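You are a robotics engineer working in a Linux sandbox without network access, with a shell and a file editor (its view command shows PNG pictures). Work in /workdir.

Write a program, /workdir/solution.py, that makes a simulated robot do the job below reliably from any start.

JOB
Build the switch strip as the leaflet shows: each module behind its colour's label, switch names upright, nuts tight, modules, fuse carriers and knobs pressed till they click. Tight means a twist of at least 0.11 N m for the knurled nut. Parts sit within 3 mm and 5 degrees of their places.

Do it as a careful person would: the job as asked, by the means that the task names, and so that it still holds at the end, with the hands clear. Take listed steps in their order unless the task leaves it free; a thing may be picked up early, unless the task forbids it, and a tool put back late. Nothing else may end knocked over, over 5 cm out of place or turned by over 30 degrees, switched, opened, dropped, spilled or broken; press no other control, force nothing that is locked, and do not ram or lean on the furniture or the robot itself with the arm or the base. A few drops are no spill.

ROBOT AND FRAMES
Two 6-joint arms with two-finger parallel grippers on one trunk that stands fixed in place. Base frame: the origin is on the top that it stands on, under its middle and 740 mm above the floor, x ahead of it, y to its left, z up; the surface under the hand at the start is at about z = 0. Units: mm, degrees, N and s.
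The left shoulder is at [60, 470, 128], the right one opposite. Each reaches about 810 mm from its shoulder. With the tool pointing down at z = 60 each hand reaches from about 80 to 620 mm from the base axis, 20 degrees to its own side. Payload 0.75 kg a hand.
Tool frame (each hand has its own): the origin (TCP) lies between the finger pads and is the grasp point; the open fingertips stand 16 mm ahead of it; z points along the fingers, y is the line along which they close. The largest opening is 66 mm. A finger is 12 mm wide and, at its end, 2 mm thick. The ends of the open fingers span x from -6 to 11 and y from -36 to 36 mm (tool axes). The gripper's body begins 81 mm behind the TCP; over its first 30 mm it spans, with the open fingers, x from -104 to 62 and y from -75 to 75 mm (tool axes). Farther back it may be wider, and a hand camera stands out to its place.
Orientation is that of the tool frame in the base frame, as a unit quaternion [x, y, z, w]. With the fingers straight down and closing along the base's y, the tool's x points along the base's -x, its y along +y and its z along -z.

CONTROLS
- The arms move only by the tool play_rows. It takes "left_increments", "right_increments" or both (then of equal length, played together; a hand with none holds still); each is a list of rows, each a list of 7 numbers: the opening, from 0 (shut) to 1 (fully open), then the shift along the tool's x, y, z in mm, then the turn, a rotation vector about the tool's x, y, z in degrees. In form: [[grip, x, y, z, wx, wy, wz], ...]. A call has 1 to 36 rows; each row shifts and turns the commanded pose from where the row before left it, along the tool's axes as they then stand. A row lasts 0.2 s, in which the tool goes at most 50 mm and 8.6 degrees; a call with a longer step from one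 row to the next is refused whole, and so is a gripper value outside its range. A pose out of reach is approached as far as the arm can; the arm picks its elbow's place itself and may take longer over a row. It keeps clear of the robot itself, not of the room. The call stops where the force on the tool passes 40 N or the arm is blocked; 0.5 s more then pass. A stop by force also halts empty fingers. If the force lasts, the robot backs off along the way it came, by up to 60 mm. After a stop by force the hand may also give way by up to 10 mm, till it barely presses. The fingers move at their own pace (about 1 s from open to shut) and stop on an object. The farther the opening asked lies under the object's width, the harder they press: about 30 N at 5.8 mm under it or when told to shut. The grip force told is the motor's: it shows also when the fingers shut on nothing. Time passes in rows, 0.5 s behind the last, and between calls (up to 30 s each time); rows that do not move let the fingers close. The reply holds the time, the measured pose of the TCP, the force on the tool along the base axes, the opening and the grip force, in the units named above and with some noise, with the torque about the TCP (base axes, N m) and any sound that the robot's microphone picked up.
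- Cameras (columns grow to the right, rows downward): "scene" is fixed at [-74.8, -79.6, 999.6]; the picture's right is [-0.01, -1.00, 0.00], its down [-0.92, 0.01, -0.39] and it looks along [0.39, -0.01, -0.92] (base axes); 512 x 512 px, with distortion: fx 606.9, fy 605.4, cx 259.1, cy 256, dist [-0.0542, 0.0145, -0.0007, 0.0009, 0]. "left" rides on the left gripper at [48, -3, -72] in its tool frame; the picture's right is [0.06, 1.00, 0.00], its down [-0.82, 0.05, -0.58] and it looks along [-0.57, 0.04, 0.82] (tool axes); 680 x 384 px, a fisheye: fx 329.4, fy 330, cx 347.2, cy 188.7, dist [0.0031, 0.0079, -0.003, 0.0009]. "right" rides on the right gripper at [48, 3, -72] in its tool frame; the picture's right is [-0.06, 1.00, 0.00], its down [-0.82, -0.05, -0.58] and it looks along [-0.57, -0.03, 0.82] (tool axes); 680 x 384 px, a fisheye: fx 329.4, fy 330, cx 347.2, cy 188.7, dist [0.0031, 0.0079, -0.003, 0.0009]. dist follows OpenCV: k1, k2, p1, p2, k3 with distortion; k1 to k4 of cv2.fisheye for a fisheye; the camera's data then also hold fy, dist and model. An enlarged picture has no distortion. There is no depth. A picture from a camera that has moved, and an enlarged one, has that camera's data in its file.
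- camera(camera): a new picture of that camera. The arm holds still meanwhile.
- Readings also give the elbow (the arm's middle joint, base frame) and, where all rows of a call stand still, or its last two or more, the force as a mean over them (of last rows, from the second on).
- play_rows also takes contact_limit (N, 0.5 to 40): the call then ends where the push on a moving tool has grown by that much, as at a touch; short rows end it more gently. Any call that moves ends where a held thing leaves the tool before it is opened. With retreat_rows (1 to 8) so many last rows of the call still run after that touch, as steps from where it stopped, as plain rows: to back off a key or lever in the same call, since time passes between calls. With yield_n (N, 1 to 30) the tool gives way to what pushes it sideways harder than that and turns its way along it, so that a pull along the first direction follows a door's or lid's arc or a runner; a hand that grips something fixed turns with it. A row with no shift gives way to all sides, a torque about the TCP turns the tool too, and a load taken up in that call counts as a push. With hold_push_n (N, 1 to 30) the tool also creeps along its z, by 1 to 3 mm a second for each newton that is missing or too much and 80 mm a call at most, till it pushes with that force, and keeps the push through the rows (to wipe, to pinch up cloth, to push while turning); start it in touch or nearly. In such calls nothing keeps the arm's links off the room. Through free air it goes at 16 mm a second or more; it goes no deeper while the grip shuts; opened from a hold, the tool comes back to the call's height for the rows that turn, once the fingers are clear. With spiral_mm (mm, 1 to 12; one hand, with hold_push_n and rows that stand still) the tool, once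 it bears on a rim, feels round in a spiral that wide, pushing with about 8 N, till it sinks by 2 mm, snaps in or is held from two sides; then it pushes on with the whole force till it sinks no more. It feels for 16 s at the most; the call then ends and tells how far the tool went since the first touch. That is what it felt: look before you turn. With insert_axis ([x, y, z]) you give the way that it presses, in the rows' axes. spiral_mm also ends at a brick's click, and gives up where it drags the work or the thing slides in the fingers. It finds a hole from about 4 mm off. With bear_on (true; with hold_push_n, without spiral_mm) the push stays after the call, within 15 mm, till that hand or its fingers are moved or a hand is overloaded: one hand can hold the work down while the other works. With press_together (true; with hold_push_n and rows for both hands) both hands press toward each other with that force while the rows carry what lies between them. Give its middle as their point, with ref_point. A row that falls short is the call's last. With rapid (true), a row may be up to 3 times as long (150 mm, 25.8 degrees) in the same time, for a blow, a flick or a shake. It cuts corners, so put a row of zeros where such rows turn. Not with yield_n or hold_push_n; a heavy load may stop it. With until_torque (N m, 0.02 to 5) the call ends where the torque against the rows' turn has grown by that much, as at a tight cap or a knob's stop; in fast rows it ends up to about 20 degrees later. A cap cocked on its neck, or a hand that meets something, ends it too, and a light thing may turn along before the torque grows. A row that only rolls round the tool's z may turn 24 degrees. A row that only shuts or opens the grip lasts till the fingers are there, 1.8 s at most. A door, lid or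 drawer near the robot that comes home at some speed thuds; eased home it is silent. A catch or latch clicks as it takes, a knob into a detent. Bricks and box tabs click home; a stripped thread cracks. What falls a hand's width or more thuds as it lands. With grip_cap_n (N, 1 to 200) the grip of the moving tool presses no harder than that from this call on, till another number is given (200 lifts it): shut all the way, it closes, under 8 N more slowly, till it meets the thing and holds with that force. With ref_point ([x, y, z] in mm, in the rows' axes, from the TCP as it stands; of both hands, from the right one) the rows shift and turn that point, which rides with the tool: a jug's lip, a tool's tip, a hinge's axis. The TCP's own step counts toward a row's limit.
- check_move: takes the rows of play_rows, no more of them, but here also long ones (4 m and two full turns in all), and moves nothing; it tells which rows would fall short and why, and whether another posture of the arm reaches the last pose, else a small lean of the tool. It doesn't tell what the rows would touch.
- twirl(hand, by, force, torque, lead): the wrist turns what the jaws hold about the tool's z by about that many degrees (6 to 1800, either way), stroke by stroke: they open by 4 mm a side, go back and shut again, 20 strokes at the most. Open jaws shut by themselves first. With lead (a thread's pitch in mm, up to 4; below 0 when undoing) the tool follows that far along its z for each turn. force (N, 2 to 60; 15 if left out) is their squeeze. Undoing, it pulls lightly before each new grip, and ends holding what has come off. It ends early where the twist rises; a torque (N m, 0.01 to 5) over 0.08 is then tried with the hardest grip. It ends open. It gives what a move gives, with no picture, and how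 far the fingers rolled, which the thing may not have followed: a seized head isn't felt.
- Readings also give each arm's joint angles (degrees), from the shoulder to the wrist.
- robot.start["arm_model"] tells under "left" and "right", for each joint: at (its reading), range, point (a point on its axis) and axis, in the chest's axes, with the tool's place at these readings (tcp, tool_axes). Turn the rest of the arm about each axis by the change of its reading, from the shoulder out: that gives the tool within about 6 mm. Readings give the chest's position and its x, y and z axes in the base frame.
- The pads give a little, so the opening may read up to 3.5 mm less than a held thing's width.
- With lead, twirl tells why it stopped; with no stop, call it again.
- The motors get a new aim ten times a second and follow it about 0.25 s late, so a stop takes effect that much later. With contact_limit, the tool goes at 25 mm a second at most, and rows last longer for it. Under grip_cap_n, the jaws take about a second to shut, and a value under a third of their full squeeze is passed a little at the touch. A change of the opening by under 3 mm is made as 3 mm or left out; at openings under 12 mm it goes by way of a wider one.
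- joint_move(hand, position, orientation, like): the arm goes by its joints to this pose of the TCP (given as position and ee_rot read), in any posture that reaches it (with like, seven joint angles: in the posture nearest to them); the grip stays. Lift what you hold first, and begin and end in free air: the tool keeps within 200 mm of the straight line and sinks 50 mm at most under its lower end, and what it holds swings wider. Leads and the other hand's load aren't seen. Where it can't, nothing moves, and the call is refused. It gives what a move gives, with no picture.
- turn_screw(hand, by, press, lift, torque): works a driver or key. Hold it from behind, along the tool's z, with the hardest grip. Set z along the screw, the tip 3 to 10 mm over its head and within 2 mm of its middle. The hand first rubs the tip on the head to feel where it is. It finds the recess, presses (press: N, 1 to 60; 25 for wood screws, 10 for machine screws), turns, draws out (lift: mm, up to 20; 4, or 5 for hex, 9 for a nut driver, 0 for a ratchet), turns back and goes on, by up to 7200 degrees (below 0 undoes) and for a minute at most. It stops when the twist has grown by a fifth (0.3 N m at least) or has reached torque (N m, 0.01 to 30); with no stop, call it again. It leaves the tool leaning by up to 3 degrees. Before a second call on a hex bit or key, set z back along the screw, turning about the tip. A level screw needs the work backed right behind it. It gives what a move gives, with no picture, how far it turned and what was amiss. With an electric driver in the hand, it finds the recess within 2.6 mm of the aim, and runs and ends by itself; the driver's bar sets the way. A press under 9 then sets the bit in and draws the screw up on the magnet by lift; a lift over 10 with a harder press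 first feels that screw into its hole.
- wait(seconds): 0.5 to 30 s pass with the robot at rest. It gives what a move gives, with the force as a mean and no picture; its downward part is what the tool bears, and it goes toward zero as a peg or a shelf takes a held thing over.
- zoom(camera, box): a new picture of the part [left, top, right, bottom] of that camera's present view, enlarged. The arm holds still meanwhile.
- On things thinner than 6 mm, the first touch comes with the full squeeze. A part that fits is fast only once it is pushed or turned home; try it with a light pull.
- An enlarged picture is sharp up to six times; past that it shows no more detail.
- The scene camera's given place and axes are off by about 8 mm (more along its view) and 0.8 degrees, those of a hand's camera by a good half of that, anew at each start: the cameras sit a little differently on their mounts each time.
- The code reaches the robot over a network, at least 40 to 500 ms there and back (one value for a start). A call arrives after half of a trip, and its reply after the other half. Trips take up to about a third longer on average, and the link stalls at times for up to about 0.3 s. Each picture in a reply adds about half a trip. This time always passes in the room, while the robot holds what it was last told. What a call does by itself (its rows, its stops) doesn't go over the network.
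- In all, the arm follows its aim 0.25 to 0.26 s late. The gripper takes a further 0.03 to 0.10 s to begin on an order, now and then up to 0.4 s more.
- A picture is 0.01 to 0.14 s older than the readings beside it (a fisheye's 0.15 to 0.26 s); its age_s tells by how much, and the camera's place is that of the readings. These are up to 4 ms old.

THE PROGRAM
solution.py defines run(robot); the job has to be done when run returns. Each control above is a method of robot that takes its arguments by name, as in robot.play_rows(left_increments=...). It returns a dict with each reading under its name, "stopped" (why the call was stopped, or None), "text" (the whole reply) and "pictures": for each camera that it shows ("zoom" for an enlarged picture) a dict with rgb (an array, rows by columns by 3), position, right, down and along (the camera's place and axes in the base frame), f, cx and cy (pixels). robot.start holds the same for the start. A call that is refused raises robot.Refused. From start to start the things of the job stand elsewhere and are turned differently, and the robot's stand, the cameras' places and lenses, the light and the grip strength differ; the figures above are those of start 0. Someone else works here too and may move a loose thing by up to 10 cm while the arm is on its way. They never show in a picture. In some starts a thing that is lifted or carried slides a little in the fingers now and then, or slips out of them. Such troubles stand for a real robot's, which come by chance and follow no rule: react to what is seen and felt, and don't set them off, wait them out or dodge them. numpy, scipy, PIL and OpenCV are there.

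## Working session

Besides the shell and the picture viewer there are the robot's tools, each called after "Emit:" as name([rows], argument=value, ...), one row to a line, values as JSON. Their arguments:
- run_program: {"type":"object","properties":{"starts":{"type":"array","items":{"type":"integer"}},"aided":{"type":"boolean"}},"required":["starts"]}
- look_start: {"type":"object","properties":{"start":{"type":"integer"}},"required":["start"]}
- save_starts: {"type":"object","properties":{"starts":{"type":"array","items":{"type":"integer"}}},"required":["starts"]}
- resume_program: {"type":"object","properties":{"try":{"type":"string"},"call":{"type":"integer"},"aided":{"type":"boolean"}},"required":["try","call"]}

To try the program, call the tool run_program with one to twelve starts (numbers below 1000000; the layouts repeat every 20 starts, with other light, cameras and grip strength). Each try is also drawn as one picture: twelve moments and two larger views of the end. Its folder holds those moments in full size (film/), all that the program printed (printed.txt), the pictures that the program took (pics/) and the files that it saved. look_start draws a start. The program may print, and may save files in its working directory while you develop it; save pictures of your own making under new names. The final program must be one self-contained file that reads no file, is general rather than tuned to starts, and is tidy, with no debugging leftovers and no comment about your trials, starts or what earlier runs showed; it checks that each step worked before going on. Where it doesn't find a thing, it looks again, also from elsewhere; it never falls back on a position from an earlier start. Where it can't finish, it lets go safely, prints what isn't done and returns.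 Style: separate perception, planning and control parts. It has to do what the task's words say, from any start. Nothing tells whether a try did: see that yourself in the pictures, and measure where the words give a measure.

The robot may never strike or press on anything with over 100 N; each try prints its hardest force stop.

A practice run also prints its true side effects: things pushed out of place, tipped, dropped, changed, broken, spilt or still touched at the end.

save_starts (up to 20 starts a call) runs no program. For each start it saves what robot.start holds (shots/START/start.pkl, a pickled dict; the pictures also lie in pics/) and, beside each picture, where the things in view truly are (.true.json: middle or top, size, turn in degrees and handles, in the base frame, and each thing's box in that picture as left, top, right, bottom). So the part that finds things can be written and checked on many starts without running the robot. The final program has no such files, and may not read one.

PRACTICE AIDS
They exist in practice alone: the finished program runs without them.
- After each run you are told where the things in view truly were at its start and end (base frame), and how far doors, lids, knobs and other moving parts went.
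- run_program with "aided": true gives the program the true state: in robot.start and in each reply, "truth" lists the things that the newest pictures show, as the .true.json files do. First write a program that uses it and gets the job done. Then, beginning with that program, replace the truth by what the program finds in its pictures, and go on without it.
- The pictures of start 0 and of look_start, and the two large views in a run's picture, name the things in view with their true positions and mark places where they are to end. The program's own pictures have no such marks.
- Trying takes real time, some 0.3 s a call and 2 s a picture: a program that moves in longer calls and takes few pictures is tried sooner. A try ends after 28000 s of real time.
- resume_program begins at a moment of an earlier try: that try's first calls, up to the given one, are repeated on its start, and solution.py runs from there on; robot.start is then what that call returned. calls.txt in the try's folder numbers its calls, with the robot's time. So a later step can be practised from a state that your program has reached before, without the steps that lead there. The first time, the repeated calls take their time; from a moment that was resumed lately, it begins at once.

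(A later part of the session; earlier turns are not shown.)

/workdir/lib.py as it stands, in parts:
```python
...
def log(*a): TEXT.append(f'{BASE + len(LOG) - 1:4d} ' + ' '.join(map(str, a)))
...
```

```bash
cd /workdir && cat tmp/t.sh; ls runs | tail -8; ls runs/028_start20; tmp/t.sh 028_start20 "" 230 | cut -c1-230 | head -120
```

```text
#!/bin/bash
# t.sh RUN [grep pattern] 
r=${1:-$(ls runs | tail -1)}
sed 's/stopped in row [0-9]* ([a-z]* hand): //; s/the [a-z]* tool went since the first touch//; s/, or is held from two sides; the com//' runs/$r/text.txt | grep -E "${2:-.}" | cut -c1-${3:-200}
021_start20
022_start20
023_start20
024_start20
025_start20
026_start20
027_start20
028_start20
calls.txt
film
film.png
log.pkl
o0564_relocate.jpg
o0573_held.jpg
o0669_relocate.jpg
o0677_held.jpg
o0786_relocate.jpg
o0796_held.jpg
o0813_relocate.jpg
o0821_held.jpg
pics
printed.txt
solution.py
text.txt
 551 checkpoint
 562 == steel nut at -130 mm fit 3.6 r [291.6 -78.6   4.9] [350.9  25.3  43. ] pitch 0 F [-2.1 -2.5  1.9] op 65.9 
 564 relocate 0.71 [ 0.3  0.1 -0.1  0.1 -0.1 -0.2] {'steel': 31}
 570 shut r [-0.9  0.8 -0.1 -0.2 -0.1  0.3] F [ 6.3  9.2 -1. ] op 21.4 
 573 held 0.85 [-1.6 -0.   0.4 -0.3  1.9 -0. ]
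 579 lined r [-0.3 -0.4 28.  -0.2  0.  -0.2] F [10.6 17.6  0.9] op 21.4 
 580 touch r [-0.1  0.4  6.5 -0.1 -0.1 -0.1] F [-1.5 -2.7  4.1] op 21.4 
 590 grip l [-0.4 -0.4 -7.   0.  -0.1 -0.4] [0.07, 0.13, 0.03] F [-0.2  1.2  2.9] op 21.4 
 591 stroke l [-0.   1.  -5.9] 290 [0.0, 0.0, 0.08] [([350.0, 30.0, 54.0], 81.0)] F [ 0.7 -1.4  3.4] op 21.4 
 597 grip l [ 0.3  0.1 -5.8  0.1  0.4 -1. ] [0.13, 0.07, -0.03] F [  8.1 -12.1  -0.4] op 21.8 
 598 stroke l [-0.6  0.3 -5.5] 290 [0.05, 0.11, 0.13] [([350.0, 31.0, 53.0], 150.0)] F [ 3.7 -7.6  0. ] op 21.8 
 605 grip l [ 0.8  0.1 -5.6  0.  -0.1 -0.7] [0.05, 0.08, 0.09] F [  9.5 -12.5  -0. ] op 21.4 
 606 stroke l [ 0.5 -0.9 -5.2] 289 [-0.23, -0.2, 0.07] [([350.0, 30.0, 52.0], -139.0)] F [ 2.8 -4.5  0.6] op 21.4 
 611 grip l [-0.3 -0.3 -6.3  0.1  0.4 -1.1] [0.07, 0.12, -0.06] F [  8.7 -12.6  -0.2] op 21.4 
 612 stroke l [-0.6  0.2 -6.2] 289 [-0.09, -0.05, 0.14] [([350.0, 31.0, 52.0], -68.0)] F [-0.5 -2.5 -1.3] op 21.4 
 618 grip l [-0.5 -0.1 -4.1 -0.1 -0.1 -0.8] [-0.14, -0.03, -0.1] F [-6.7 10.1  0.2] op 21.8 
 619 stroke l [ 0.7 -0.3 -3.3] 289 [-0.03, 0.17, 0.11] [([350.0, 29.0, 51.0], 2.0)] F [-3.7  6.3  0.3] op 21.8 
 626 grip l [-0.2 -0.3 -5.   0.3  0.1 -0.8] [-0.08, 0.04, -0.08] F [ 4.5 -4.8 -0.8] op 21.8 
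 627 stroke l [ 0.2  0.7 -5. ] 290 [0.06, 0.21, 0.12] [([350.0, 30.0, 51.0], 72.0)] F [ 5.2 -7.  -0.3] op 21.4 
 633 grip l [-0.6 -0.4 -2.1 -0.2 -0.1 -0.9] [-0.04, 0.12, -0.08] F [ 0.7 -1.8 -1.3] op 21.4 
 634 stroke l [-0.3  0.4 -2.1] 289 [0.05, 0.11, 0.09] [([350.0, 30.0, 51.0], 141.0)] F [-4.5  5.9 -2.7] op 21.4 
 639 grip l [-0.7 -0.2 -0.2  0.1 -0.1 -0.4] [0.0, -0.1, 0.02] F [ 2.5 -2.   4. ] op 21.8 
 640 stroke l [-1.1 -1.7  0.5] 226 [-0.05, -0.09, -0.22] [([350.0, 30.0, 50.0], -63.0)] F [0.8 2.7 0.1] op 21.4 the torque grew by the amount asked; the commanded pose is 
 646 grip l [-0.1  0.1 -0.9 -0.1 -0.3 -0.6] [-0.05, -0.13, 0.08] F [-0.8  2.1 -1.8] op 21.8 
 647 stroke l [ 7.2 12.3 -2.5] 70 [-0.05, -0.11, -0.1] [([351.0, 30.0, 50.0], -64.0)] F [-3.2  5.2 -1.4] op 0.0 the held thing left the tool; the commanded pose is now the 
 660 !!!! steel nut at -130 mm the hand does not come to its place
 661 checkpoint
 666 == steel nut at +130 mm fit 0.0 r [286.9  -9.3   4.8] [ 345.9 -234.7   43. ] pitch 0 F [0.1 0.8 2.7] op 65.5 
 669 relocate 0.76 [-0.1  0.4 -0.7 -0.6 -0.   0.1] {'steel': 67}
 673 shut r [ 0.2 -0.9 -0.6  0.4 -0.  -0.1] F [0.8 2.9 3.9] op 21.4 
 677 held 0.85 [ 0.  -0.4  0.2 -1.4  0.4  0.6]
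 679 lined r [-0.4  0.2 26.6  0.  -0.1 -0.1] F [1.9 1.  2.8] op 21.4 
 680 touch r [-0.2 -0.2  6.2 -0.1 -0.  -0. ] F [1.  0.7 2.9] op 21.4 
 689 grip r [ 0.2 -0.3 -7.3  0.1  0.  -0. ] [0.04, 0.06, -0.07] F [2.1 0.4 4.1] op 21.8 
 690 stroke r [-0.1 -0.3 -6.6] 289 [0.08, -0.04, 0.1] [([350.0, -230.0, 54.0], 75.0), ([350.0, 30.0, 50.0], -63.0)] F [-0.2  0.2 -1.7] op 21.8 
 696 grip r [ 0.1  0.3 -6.4 -0.3  0.  -0.8] [0.05, -0.11, -0.14] F [-6.5 -4.   0.3] op 21.4 
 697 stroke r [ 0.3 -0.4 -5.8] 289 [-0.06, 0.11, 0.1] [([350.0, -230.0, 53.0], 146.0), ([350.0, 30.0, 50.0], -63.0)] F [-1.5 -0.4 -0.1] op 21.4 
 703 grip r [-0.7  0.2 -6.1  0.3  0.2 -0.7] [-0.07, 0.15, -0.11] F [ 7.3  6.8 -0.5] op 21.8 
 704 stroke r [-1.1  0.9 -6.2] 289 [-0.08, 0.04, 0.16] [([349.0, -230.0, 52.0], -145.0), ([350.0, 30.0, 50.0], -63.0)] F [ 3.5  2.9 -0.2] op 21.8 
 712 grip r [-0.7  0.2 -4.7 -0.1 -0.3 -1.1] [-0.09, 0.13, -0.17] F [ 7.9  5.6 -0.4] op 21.8 
 713 stroke r [-0.8 -0.3 -4.4] 290 [0.03, 0.08, 0.07] [([349.0, -230.0, 52.0], -74.0), ([350.0, 30.0, 50.0], -63.0)] F [ 5.9  4.  -0.5] op 21.8 
 720 grip r [-0.6  0.2 -4.8  0.3 -0.1 -0.9] [0.06, 0.03, -0.02] F [ 0.   0.2 -1.6] op 21.4 
 721 stroke r [ 0.1  0.1 -4.8] 289 [0.16, -0.06, 0.09] [([350.0, -230.0, 51.0], -4.0), ([350.0, 30.0, 50.0], -63.0)] F [-0.6  0.4 -4.1] op 21.4 
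 728 grip r [-0.3 -0.5 -2.3 -0.1 -0.2 -1.2] [-0.15, 0.02, 0.03] F [2.  1.5 3.4] op 21.8 
 729 stroke r [-0.  -0.  -1.6] 290 [-0.02, -0.1, 0.14] [([350.0, -230.0, 51.0], 65.0), ([350.0, 30.0, 50.0], -63.0)] F [2.7 2.3 0.6] op 21.8 
 734 grip r [ 0.8 -0.5 -3.6  0.1 -0.1 -0.7] [-0.05, -0.06, 0.03] F [-2.  -0.8 -1.8] op 21.8 
 735 stroke r [ 0.7 -0.3 -3.5] 290 [-0.02, 0.05, 0.09] [([350.0, -230.0, 50.0], 135.0), ([350.0, 30.0, 50.0], -63.0)] F [-1.3 -1.  -3.8] op 21.8 
 739 grip r [-0.1 -0.1 -1.4 -0.1  0.2 -0.9] [-0.07, -0.12, -0.09] F [0.1 0.1 2.7] op 21.4 
 740 stroke r [-1.  -0.6 -0.6] 214 [0.06, -0.21, -0.15] [([350.0, -230.0, 49.0], -72.0), ([350.0, 30.0, 50.0], -63.0)] F [-2.   0.4 -1.3] op 21.4 the torque grew by the amount asked; the commanded pose is
 746 grip r [ 0.1  0.1 -2.6  0.3  0.2 -0.7] [-0.07, -0.06, 0.06] F [-1.   0.4 -1.6] op 21.4 
 747 stroke r [ 9.3 10.3 -3.8] 60 [0.03, -0.09, -0.1] [([349.0, -230.0, 49.0], -73.0), ([349.0, 30.0, 50.0], -63.0)] F [-0.7 -0.3 -0.6] op 0.0 the held thing left the tool; the commanded pose is now the
 756 grip r [ 0.9  0.2 -1.4  0.4 -0.6  1. ] [-0.04, -0.04, 0.03] F [-6.9 -4.2  0.3] op 21.4 
 757 stroke r [10.8  9.3 -2.4] 38 [-0.02, -0.08, -0.03] [([349.0, -230.0, 49.0], -73.0), ([349.0, 30.0, 50.0], -63.0)] F [-0.8 -0.5  0. ] op 0.0 the held thing left the tool; the commanded pose is now the
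 768 grip r [ 0.2 -0.1 -2.6  0.7  1.1 -0.1] [0.06, -0.01, -0.01] F [ 2.1 -0.2  2.2] op 21.4 
 769 stroke r [ 3.9  0.5 -2.6] 6 [-0.19, -0.04, -0.28] [([350.0, -230.0, 49.0], -73.0), ([350.0, 30.0, 50.0], -63.0)] F [ 2.7  1.6 -4.1] op 21.1 the torque grew by the amount asked; the commanded pose is 
 776 grip r [-0.4 -0.  -0.9 -0.1 -0.3 -0.9] [-0.08, -0.15, 0.02] F [-0.9  0.1 -1.5] op 21.4 
 777 stroke r [-0.5 -0.1 -0.8] 3 [0.05, -0.14, -0.2] [([350.0, -230.0, 49.0], -73.0), ([350.0, 30.0, 50.0], -63.0)] F [-1.9  0.4 -0.4] op 21.4 the torque grew by the amount asked; the commanded pose is 
 780 checkpoint
 782 == brass knob at -130 mm fit 0.1 l [231.2  -0.9   9. ] [350.9  25.3  53.5] pitch 0 F [ 6.  -0.9  3.2] op 65.9 
 786 relocate 0.60 [ 0.4 -0.3 -0.1  0.1 -0.1 -2.8] {'brass': -1}
 792 shut l [ 1.2 -0.6 -0.3 -0.1 -0.3 -0.2] F [ 4.2 -8.  -0.8] op 25.7 
 796 held 0.93 [ 1.2 -0.2 -0.5 -0.4  0.1  0. ]
 800 lined l [ 0.1  0.1 17.5 -0.   0.  -0.4] F [ 0.6  0.5 -5. ] op 25.7 
 801 touch l [ 0.5  0.2  9.  -0.1  0.  -0.4] F [ 2.7 -2.2  3. ] op 25.7 
 806 tips l [ 0.4 -0.3 -4.8 -0.1  0.1 -0.1] F [ 2.5 -3.   8.7] op 12.1 
 807 bear11 l [ 0.3 -0.1 -3.4  0.   0.  -0. ] F [-5.1  7.8 16.7] op 12.1 
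 808 bear15 l [-0.1  0.3 -2.6 -0.  -0.1 -0. ] F [-1.8  2.2 25.1] op 10.9  heard: snap
 810 checkpoint
 810 == brass knob at +130 mm fit 0.0 r [ 289.5 -159.4    9.1] [ 345.9 -234.7   53.5] pitch 0 F [ 0.   0.7 -4.7] op 65.5 
 813 relocate 0.87 [-0.5  0.3 -0.  -0.  -0.2  1.7] {'brass': 35}
 818 shut r [-0.3  0.5  0.5 -0.2  0.1 -0.1] F [-1.1  0.4  2.8] op 26.1 
 821 held 0.93 [-0.1 -0.1 -0.4 -0.3 -0.2  0.1]
 824 lined r [ 0.3  0.6 16.7  0.  -0.1  0.1] F [-0.1 -0.3 -4.6] op 26.1 
 825 touch r [ 0.1  0.2 10.5 -0.2  0.   0.1] F [1.1 0.7 3.2] op 26.1 
 826 felt r [-0.2 -0.7  3.4  1.1  0.4 -0.2] F [-0.8  0.8  6.1] op 26.1  : [0.6, 0.3, -0.9]
 834 tips r [-0.2 -0.8 -4.4  0.1 -0.1  0.1] F [0.1 0.7 7.3] op 12.5 
 835 bear11 r [-0.1  0.  -2.8  0.1 -0.1  0.1] F [-1.8 -1.4 18. ] op 12.1  heard: snap
 837 checkpoint
```

View /workdir/start0/pics/000_scene.png

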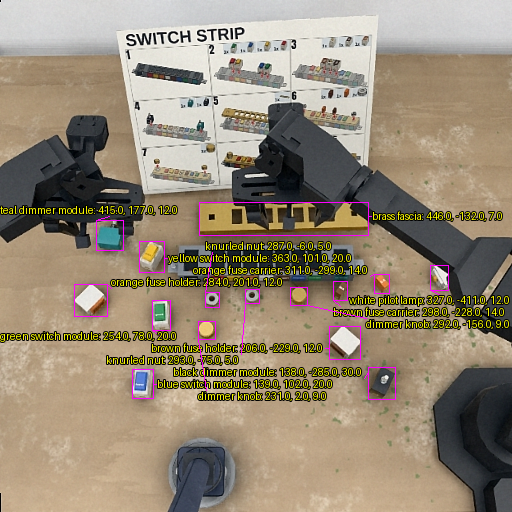

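```bash
cd /workdir && cat tmp/i1.py; cat tmp/u.py; cat tmp/q1.py; cat tmp/m.py; cat e6.py; ls runs | tr '\n' ' '; du -sh runs; df -h . | tail -1
```

```text
from tmp.u import *
from tmp.p2 import kindof
ims=[]
for r in sys.argv[1:]:
    L,N=pickle.load(open(f'runs/{r}/log.pkl','rb')); truth=pickle.load(open('tmp/survey.pkl','rb'))[int(r.split('start')[1])%20]['truth']
    print(r,[(n[1],round(n[2],2),n[3]) for n in N if n[1] in('leaflet','fascia')])
    for n in N:
        if n[1]!='inspect': continue
        i,_,side,cam,tool,white,mid,seen=n
        t=min(truth,key=lambda t:norm(mid[:2]-t['centre'][:2])); d=norm(mid[:2]-t['centre'][:2])
        near=[rs for rs in seen if norm([k for k in SMALL_KINDS if k.name==rs[0][0]][0].middle(rs[0][1])-mid)<22]
        v=View(picof(r,i),cam); K={k.name:k for k in SMALL_KINDS}
        im=drawv(v,[(K[rs[0][0]].shape,inverse(cam)@rs[0][1]) for rs in seen]); ims.append(im)
        s=''
        if near:
            al=sorted([(-sc,x[0][-6:],c) for x in near[0] for c,sc in x[3].items()]); s='%.2f '%near[0][0][2]+' '.join('%s %s %.0f,'%(c,k,-sc) for sc,k,c in al[:3])+' yaw %.0f/%.0f'%(heading(near[0][0][1]),t['yaw'])
        print(' ',i,side[0],t['name'] if d<20 else 'NONE',t['tilt'],'->',s)
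mont(ims[-18:],'tmp/a.png',6,320)
import sys; sys.path.insert(0,'.')
from lib import *
import json,glob
from mont import mont
def loadpic(f):
    p=json.load(open(f[:-4]+'.json')); p['rgb']=cv2.imread(f)[:,:,::-1].copy()
    for k in('position','right','down','along'): p[k]=np.array(p[k])
    return p
def loadrun(r):
    L,N=pickle.load(open(f'runs/{r}/log.pkl','rb'))
    class R: start=L[0][2]
    arms={h:Arm(R,h) for h in('left','right')}
    return L,N,arms
def picof(r,i,L=None,_c={}):
    if r not in _c:
        L=pickle.load(open(f"runs/{r}/log.pkl","rb"))[0]; fs=sorted(glob.glob(f"runs/{r}/pics/*_zoom.png"),key=lambda f:int(f.split("/")[-1].split("_")[0])); ii=[k for k,l in enumerate(L) if l[0]=="zoom" and "refused" not in l[2]]; _c[r]=dict(zip(ii[::-1],fs[::-1]))
    return loadpic(_c[r][i])
def drawv(v,items,scale=1):
    im=np.clip(v.image,0,255).astype(np.uint8)[:,:,::-1].copy()
    if scale!=1: im=cv2.resize(im,None,fx=scale,fy=scale,interpolation=cv2.INTER_CUBIC)
    for k,(sh,seen) in enumerate(items):
        i,px,n=v.edge_points(sh,seen)
        for p in (px+.5)*scale-.5: cv2.circle(im,(int(p[0]*16),int(p[1]*16)),12,[(0,0,255),(0,255,0),(255,0,255),(255,255,0)][k%4],-1,cv2.LINE_AA,4)
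    return im
def replay(r,_c={}):
    if r in _c: return _c[r]
    L,N,arms=loadrun(r); a=arms['right']; cal=Calibration([x.model for x in arms.values()])
    for k in [k for k,l in enumerate(L) if l[0]=='zoom'][:6]:
        a._read([l[2] for l in L[:k] if l[0]=='play_rows'][-1]); v=mkview(a,picof(r,k))
        if not cal.sightings: m=find_long_part(v,FRAME,np.arange(220,460,4),np.arange(-300,160,4),np.arange(-99,-80,3),(20,20,20,5,5,5))
        else: f=cal.frame; m=find_long_part(v,FRAME,f[0,3]+np.arange(-20,21,4),f[1,3]+np.arange(-20,21,4),heading(f)+np.arange(-3,4,3),(20,20,20,5,5,5),5)
        cal.add_frame(a.model,a.motors,m)
    def view(i):
        a._read([l[2] for l in L[:i] if l[0]=='play_rows'][-1]); return mkview(a,picof(r,i))
    _c[r]=L,a,cal,view
    return _c[r]
from tmp.u import *
import lib
def state(r,call):
    L,N,arms=loadrun(r)
    class R: start=L[0][2]
    job=Job(R); load_state(job,[n[3] for n in N if n[1]=='state' and n[2]==call][-1]); return job
if __name__=='__main__':
    job=state('026_start20',606); w=job.world
    for t in w.things: print(t.readings[0].kind.name,t.middle,round(t.readings[0].support,2),round(t.readings[0].score))
    seat=job.steps[5][0]; T=Terrain(w); G=[g for g in grasps_of(KNOB) if g.fits]
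    for a in job.traffic.arms: print(a.side,hold_costs(a,T,G[:1],alike(KNOB,w.strip@seat.place)), a.model.motors(w.strip@seat.place@G[0].tool)/DEG, a.model.motors(shift(z=45)@w.strip@seat.place@G[0].tool)/DEG)
import sys,glob,cv2
sys.path.insert(0,'.')
from mont import mont
r=sys.argv[1]; lo,hi=(int(sys.argv[2]),int(sys.argv[3])) if len(sys.argv)>3 else (0,99999)
ims=[]
for f in sorted(glob.glob(f'runs/{r}/o*.jpg')):
    n=f.split('/')[-1]
    if lo<=int(n[1:5])<=hi and (len(sys.argv)<5 or sys.argv[4] in n): im=cv2.imread(f); cv2.putText(im,n[1:-4],(10,40),0,1.2,(0,0,0),3); ims.append(im)
n=len(ims); c=3 if n<=6 else 4 if n<=12 else 6
mont(ims[:24],'tmp/a.png',c,1600//c)
def run(robot):
    world=World(); traffic=Traffic(robot,world); lookout=Lookout(world,traffic)
    steps=lookout.open_up()
    note('world',world.strip,world.leaflet,[(s.kind.name,s.colour,s.x) for s in world.seats],[[(r.kind.name,r.pose,r.support,r.scores) for r in t.readings] for t in world.things],{a.side:(a.model.errors,a.white) for a in traffic.arms})
    print(len(world.things),'things', [s.x for s in world.seats[:9]])
    for n in range(40):
        todo=[t for t in world.things if not t.checked]
        if not todo: break
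        try: lookout.inspect(min(todo,key=lambda t:-t.middle[1]))
        except Interrupted as e: print(e); min(todo,key=lambda t:-t.middle[1]).checked=True
    note('world',world.strip,world.leaflet,[(s.kind.name,s.colour,s.x) for s in world.seats],[[(r.kind.name,r.pose,r.support,r.scores) for r in t.readings] for t in world.things],{a.side:(a.model.errors,a.white) for a in traffic.arms})
    print(len(world.things),'things after',n,'missing',[str(s) for s in world.seats if not world.thing_for(s)])
    for a in traffic.arms: traffic.park(a)
002_start1 003_start0 004_start0 004_start6 004_start8 005_start4 006_start0 006_start4 007_start0 007_start1 008_start0 009_start10 009_start2 009_start3 009_start4 009_start5 009_start6 009_start7 009_start8 009_start9 010_start11 010_start12 010_start13 010_start14 010_start15 010_start16 010_start17 010_start18 010_start19 011_start0 012_start0 013_start0 014_start0 015_start0 016_start20 016_start33 017_start20 017_start33 018_start20 018_start33 019_start20 019_start33 020_start20 021_start20 022_start20 023_start20 024_start20 025_start20 026_start20 027_start20 028_start20 1.1G	runs
/dev/vda        252G  2.6G   79G   4% /
```

```bash
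cd /workdir && rm -f resume.txt && tmp/t.sh 025_start20 "tips|bear|touch|felt|==" 150 | head -60; python3 - <<'E'
import pickle,glob
for r in sorted(glob.glob('runs/*/log.pkl'))[-22:]:
    try:
        L,N=pickle.load(open(r,'rb'))
    except Exception as e: continue
    x=[(n[1],round(n[2],2),n[3]) for n in N if n[1] in('leaflet','fascia')]
    if x: print(r,x)
E
```

```text
  53 == red switch at -84 mm fit 0.1 r [ 425.7 -344.8   16.5] [350.  -20.7   8. ] pitch 0 F [-8.4 -2.6 -0.8] op 65.9 
  72 touch r [-0.4  1.7 22.2  0.2  0.3  0.3] F [4.8 6.7 9.7] op 39.0 
  74 felt r [-0.1  0.8 21.4  0.7  0.7  0. ] F [-5.3 -7.3  5.8] op 39.0 
  75 spiral r F [-1.4 -0.7 10.2] op 39.0 it sank and bears again : [-1.5, -0.2, -9.0]
  76 felt r [ 0.2 -1.1 12.3  0.1  0.2  1. ] F [1.7 2.5 3.8] op 39.0 
  81 tips r [  0.3  -0.1 -13.1   0.1   0.    0.1] F [ 0.6 -1.1  4.1] op 33.9 
  82 bear8 r [ 1.  -0.4 -5.9 -0.   0.4  0.2] F [-2.5 -4.9 10.5] op 34.3 
  83 bear16 r [ 0.2 -0.6  0.7 -0.1  0.3  0.1] F [ 1.4  2.2 24.5] op 34.3  heard: snap
  88 == yellow switch at -56 mm stage 3.4 l [365.9  95.4  16.8] [270. -45.   0.] pitch 7 F [-9.8  7.9 -1.3] op 65.9 
 113 == yellow switch at -56 mm fit 0.0 r [269.9 -46.8  16.8] [349.5 -48.7   8. ] pitch 0 F [ 6.2 -0.3  3.2] op 65.9 
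 128 touch r [-0.4  0.1 20.4 -0.1  0.1  0. ] F [0.8 2.1 5.6] op 39.0 
 129 spiral r F [-0.5 -0.3  6.8] op 39.0 it sank and bears again : [0.0, 0.0, -6.4]
 130 felt r [-0.3 -0.4  6.9 -0.2  0.   0.1] F [1.3 2.  3.5] op 39.0 
 135 tips r [ 0.1 -0.5 -6.8  0.2  0.1  0.1] F [4.1 4.6 8.6] op 33.9 
 136 bear8 r [ 0.2 -0.5 -5.5  0.1  0.1  0.2] F [ 2.5  4.2 15.4] op 33.9 
 137 bear16 r [ 0.1 -0.5  0.6 -0.2  0.4  0.2] F [ 4.3  5.3 25.7] op 33.9  heard: snap
 141 == blue switch at +56 mm fit 3.6 r [140.8 100.8  16.3] [ 347.4 -160.7    8. ] pitch 0 F [ -3.3 -12.   -1.4] op 65.9 
 157 touch r [ 0.2 -0.2 19.   0.2  0.2 -0.1] F [1.6 0.6 3.4] op 39.0 
 158 spiral r F [ 0.6 -0.6  7.5] op 39.0 it sank and bears again : [0.0, 0.0, -5.6]
 159 felt r [-0.1 -0.3  7.5  0.2  0.2 -0. ] F [-2.9 -3.3  0.5] op 39.0 
 165 tips r [-1.   0.4 -7.3 -0.2  0.  -0.1] F [0.1 1.7 5.2] op 33.9 
 166 bear8 r [-1.7 -0.1 -5.8 -0.1 -0.2 -0.1] F [ 0.6  2.  15.6] op 33.9 
 167 bear16 r [-1.4  0.1  0.5 -0.3  0.1 -0.1] F [ 3.6  5.3 24.8] op 33.9  heard: snap
 171 == green switch at +84 mm fit 3.5 r [255.9  75.2  16.7] [ 346.8 -188.7    8. ] pitch 0 F [ -2.8 -13.1  -1.3] op 65.9 
 187 touch r [-0.9  0.8 20.5 -0.   0.1  0.1] F [ 0.3 -0.2  8.4] op 39.0 
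 188 spiral r F [-0.2 -0.7  7.9] op 39.0 it sank and bears again : [-0.6, -0.5, -13.9]
 189 felt r [-0.4  0.3  6.6  0.1  0.   0.3] F [-1.1 -1.2  2.5] op 39.0 
 194 tips r [-0.1 -1.  -6.7  0.1  0.1 -0. ] F [0.6 1.9 8. ] op 34.3 
 195 bear8 r [-0.3 -1.2 -5.9  0.1  0.  -0.1] F [-0.7 -0.6 12.3] op 34.3 
 196 bear16 r [-0.6 -1.3  0.2  0.4 -0.3 -0.1] F [ 2.   2.3 17.8] op 34.3  heard: snap
 200 == white pilot lamp at +0 mm stage 4.3 r [ 321.8 -418.8   12.1] [ 352.8 -433.7    0. ] pitch 38 F [ 7.   0.1 -0.9] op 65.9 
 218 == white pilot lamp at +0 mm fit 0.0 r [ 353.5 -433.7   16.5] [ 348.4 -104.7    8. ] pitch 0 F [ 0.6 -1.6  2.4] op 65.9 
 233 touch r [-0.8  0.6 20.7  0.   0.2 -0.1] F [0.1 0.  6.7] op 39.0 
 234 spiral r F [-1.2 -2.1  8.2] op 39.0 it sank and bears again : [0.1, 0.1, -19.0]
 235 felt r [-0.5  0.2  1.4 -0.4 -0.3 -0.1] F [1.6 2.  5. ] op 39.0 
 240 tips r [ 0.7  1.1 -1.4 -0.2  0.1 -0.1] F [1.8 1.1 4.4] op 33.9 
 241 bear8 r [ 0.7  1.1 -0.9 -0.3  0.1 -0.1] F [ 1.6  1.6 17.2] op 33.9 
 242 bear16 r [ 0.4  0.8  0.2 -0.1 -0.1  0. ] F [ 0.4 -1.2 28.3] op 33.5  heard: snap
 247 == orange fuse holder at -28 mm stage 4.4 l [289.  198.6  12.7] [180.  45.   0.] pitch 45 F [-6.   7.  -1.1] op 65.9 
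 267 == orange fuse holder at -28 mm fit 0.0 r [179.8  43.3  16.3] [349.  -76.7   8. ] pitch 0 F [6.2 1.  3.3] op 65.9 
 286 touch r [-0.1 -0.1 17.9  0.1  0.   0.3] F [1.  0.3 3. ] op 39.4 
 287 spiral r F [ 0.3 -1.1  7.2] op 39.4 it sank and bears again : [0.0, 0.0, -6.4]
 288 felt r [ 0.2 -0.1  7.6  0.1 -0.   0.3] F [1.9 2.1 4.3] op 39.4 
 294 tips r [ 0.3 -0.6 -6.5 -0.   0.2 -0. ] F [2.8 4.  8.8] op 33.1 
 295 bear8 r [ 0.8 -0.4 -5.7 -0.1  0.2  0.1] F [-3.  -3.9 11.8] op 33.1 
 296 bear16 r [ 0.6 -0.4  0.3 -0.2  0.3  0. ] F [ 2.9  4.7 24.6] op 33.1  heard: snap
 300 == brown fuse holder at +28 mm stage 4.0 r [ 203.7 -231.4   12.9] [ 215.  -242.7    0. ] pitch 44 F [ 3.6  7.  -1.1] op 65.9 
 320 == brown fuse holder at +28 mm fit 0.0 r [ 216.  -241.6   16.7] [ 347.9 -132.7    8. ] pitch 0 F [ 4.1  7.2 -0.5] op 65.9 
 336 touch r [-0.2  0.2 17.9  0.1 -0.   0.2] F [0.1 0.  3.2] op 39.4 
 337 spiral r F [-0.2 -0.4  7.9] op 39.4 it sank and bears again : [0.1, 0.1, -6.0]
 338 felt r [-0.5  0.1  8.2  0.1 -0.1  0.3] F [-3.5 -4.1  0.2] op 39.4 
 344 tips r [ 2.  -0.1 -7.2  0.1  0.2 -0.5] F [-0.7  0.7  4.1] op 33.1 
 345 bear8 r [ 2.1 -0.2 -5.8  0.2  0.2 -0.5] F [-0.   0.7 15.1] op 33.5 
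 346 bear16 r [ 2.3 -0.4  0.1  0.4 -0.  -0.5] F [ 4.4  5.1 21.8] op 33.5  heard: snap
 350 == black dimmer at -130 mm fit 3.5 r [ 132.9 -285.3   15.9] [350.9  25.3   8. ] pitch 1 F [4.5 4.8 0.1] op 65.9 
 367 touch r [-0.8  0.2 20.   0.1  0.2  0.1] F [ 9.3 17.3  3.7] op 39.0 
 368 spiral r F [3.  6.1 7.2] op 39.0 it sank and bears again : [-0.4, 0.3, -12.8]
 369 felt r [-1.4 -0.3  6.8  0.4  0.8  0.1] F [-2.2 -3.6  0.8] op 39.0 
 375 tips r [ 1.6  0.2 -8.  -0.2  0.2 -0.2] F [ 9.5 13.9  0.7] op 33.9 
 376 bear8 r [ 0.6  0.4  0.   0.1 -0.5 -0.2] F [-3.2 -7.2 11.9] op 34.3  heard: snap
runs/017_start20/log.pkl [('leaflet', 0.97, 157), ('fascia', 0.99, 446), ('fascia', 0.99, 456)]
runs/017_start33/log.pkl [('leaflet', 0.96, 161), ('fascia', 0.99, 321), ('fascia', 0.99, 437)]
runs/018_start20/log.pkl [('leaflet', 0.97, 156), ('fascia', 0.99, 441)]
runs/018_start33/log.pkl [('leaflet', 0.95, 161), ('fascia', 0.99, 320)]
runs/019_start20/log.pkl [('leaflet', 0.98, 158), ('fascia', 0.99, 440)]
runs/019_start33/log.pkl [('leaflet', 0.96, 160), ('fascia', 0.99, 314)]
runs/025_start20/log.pkl [('leaflet', 0.95, 156), ('fascia', 0.99, 448)]
runs/026_start20/log.pkl [('fascia', 0.99, 459)]
```

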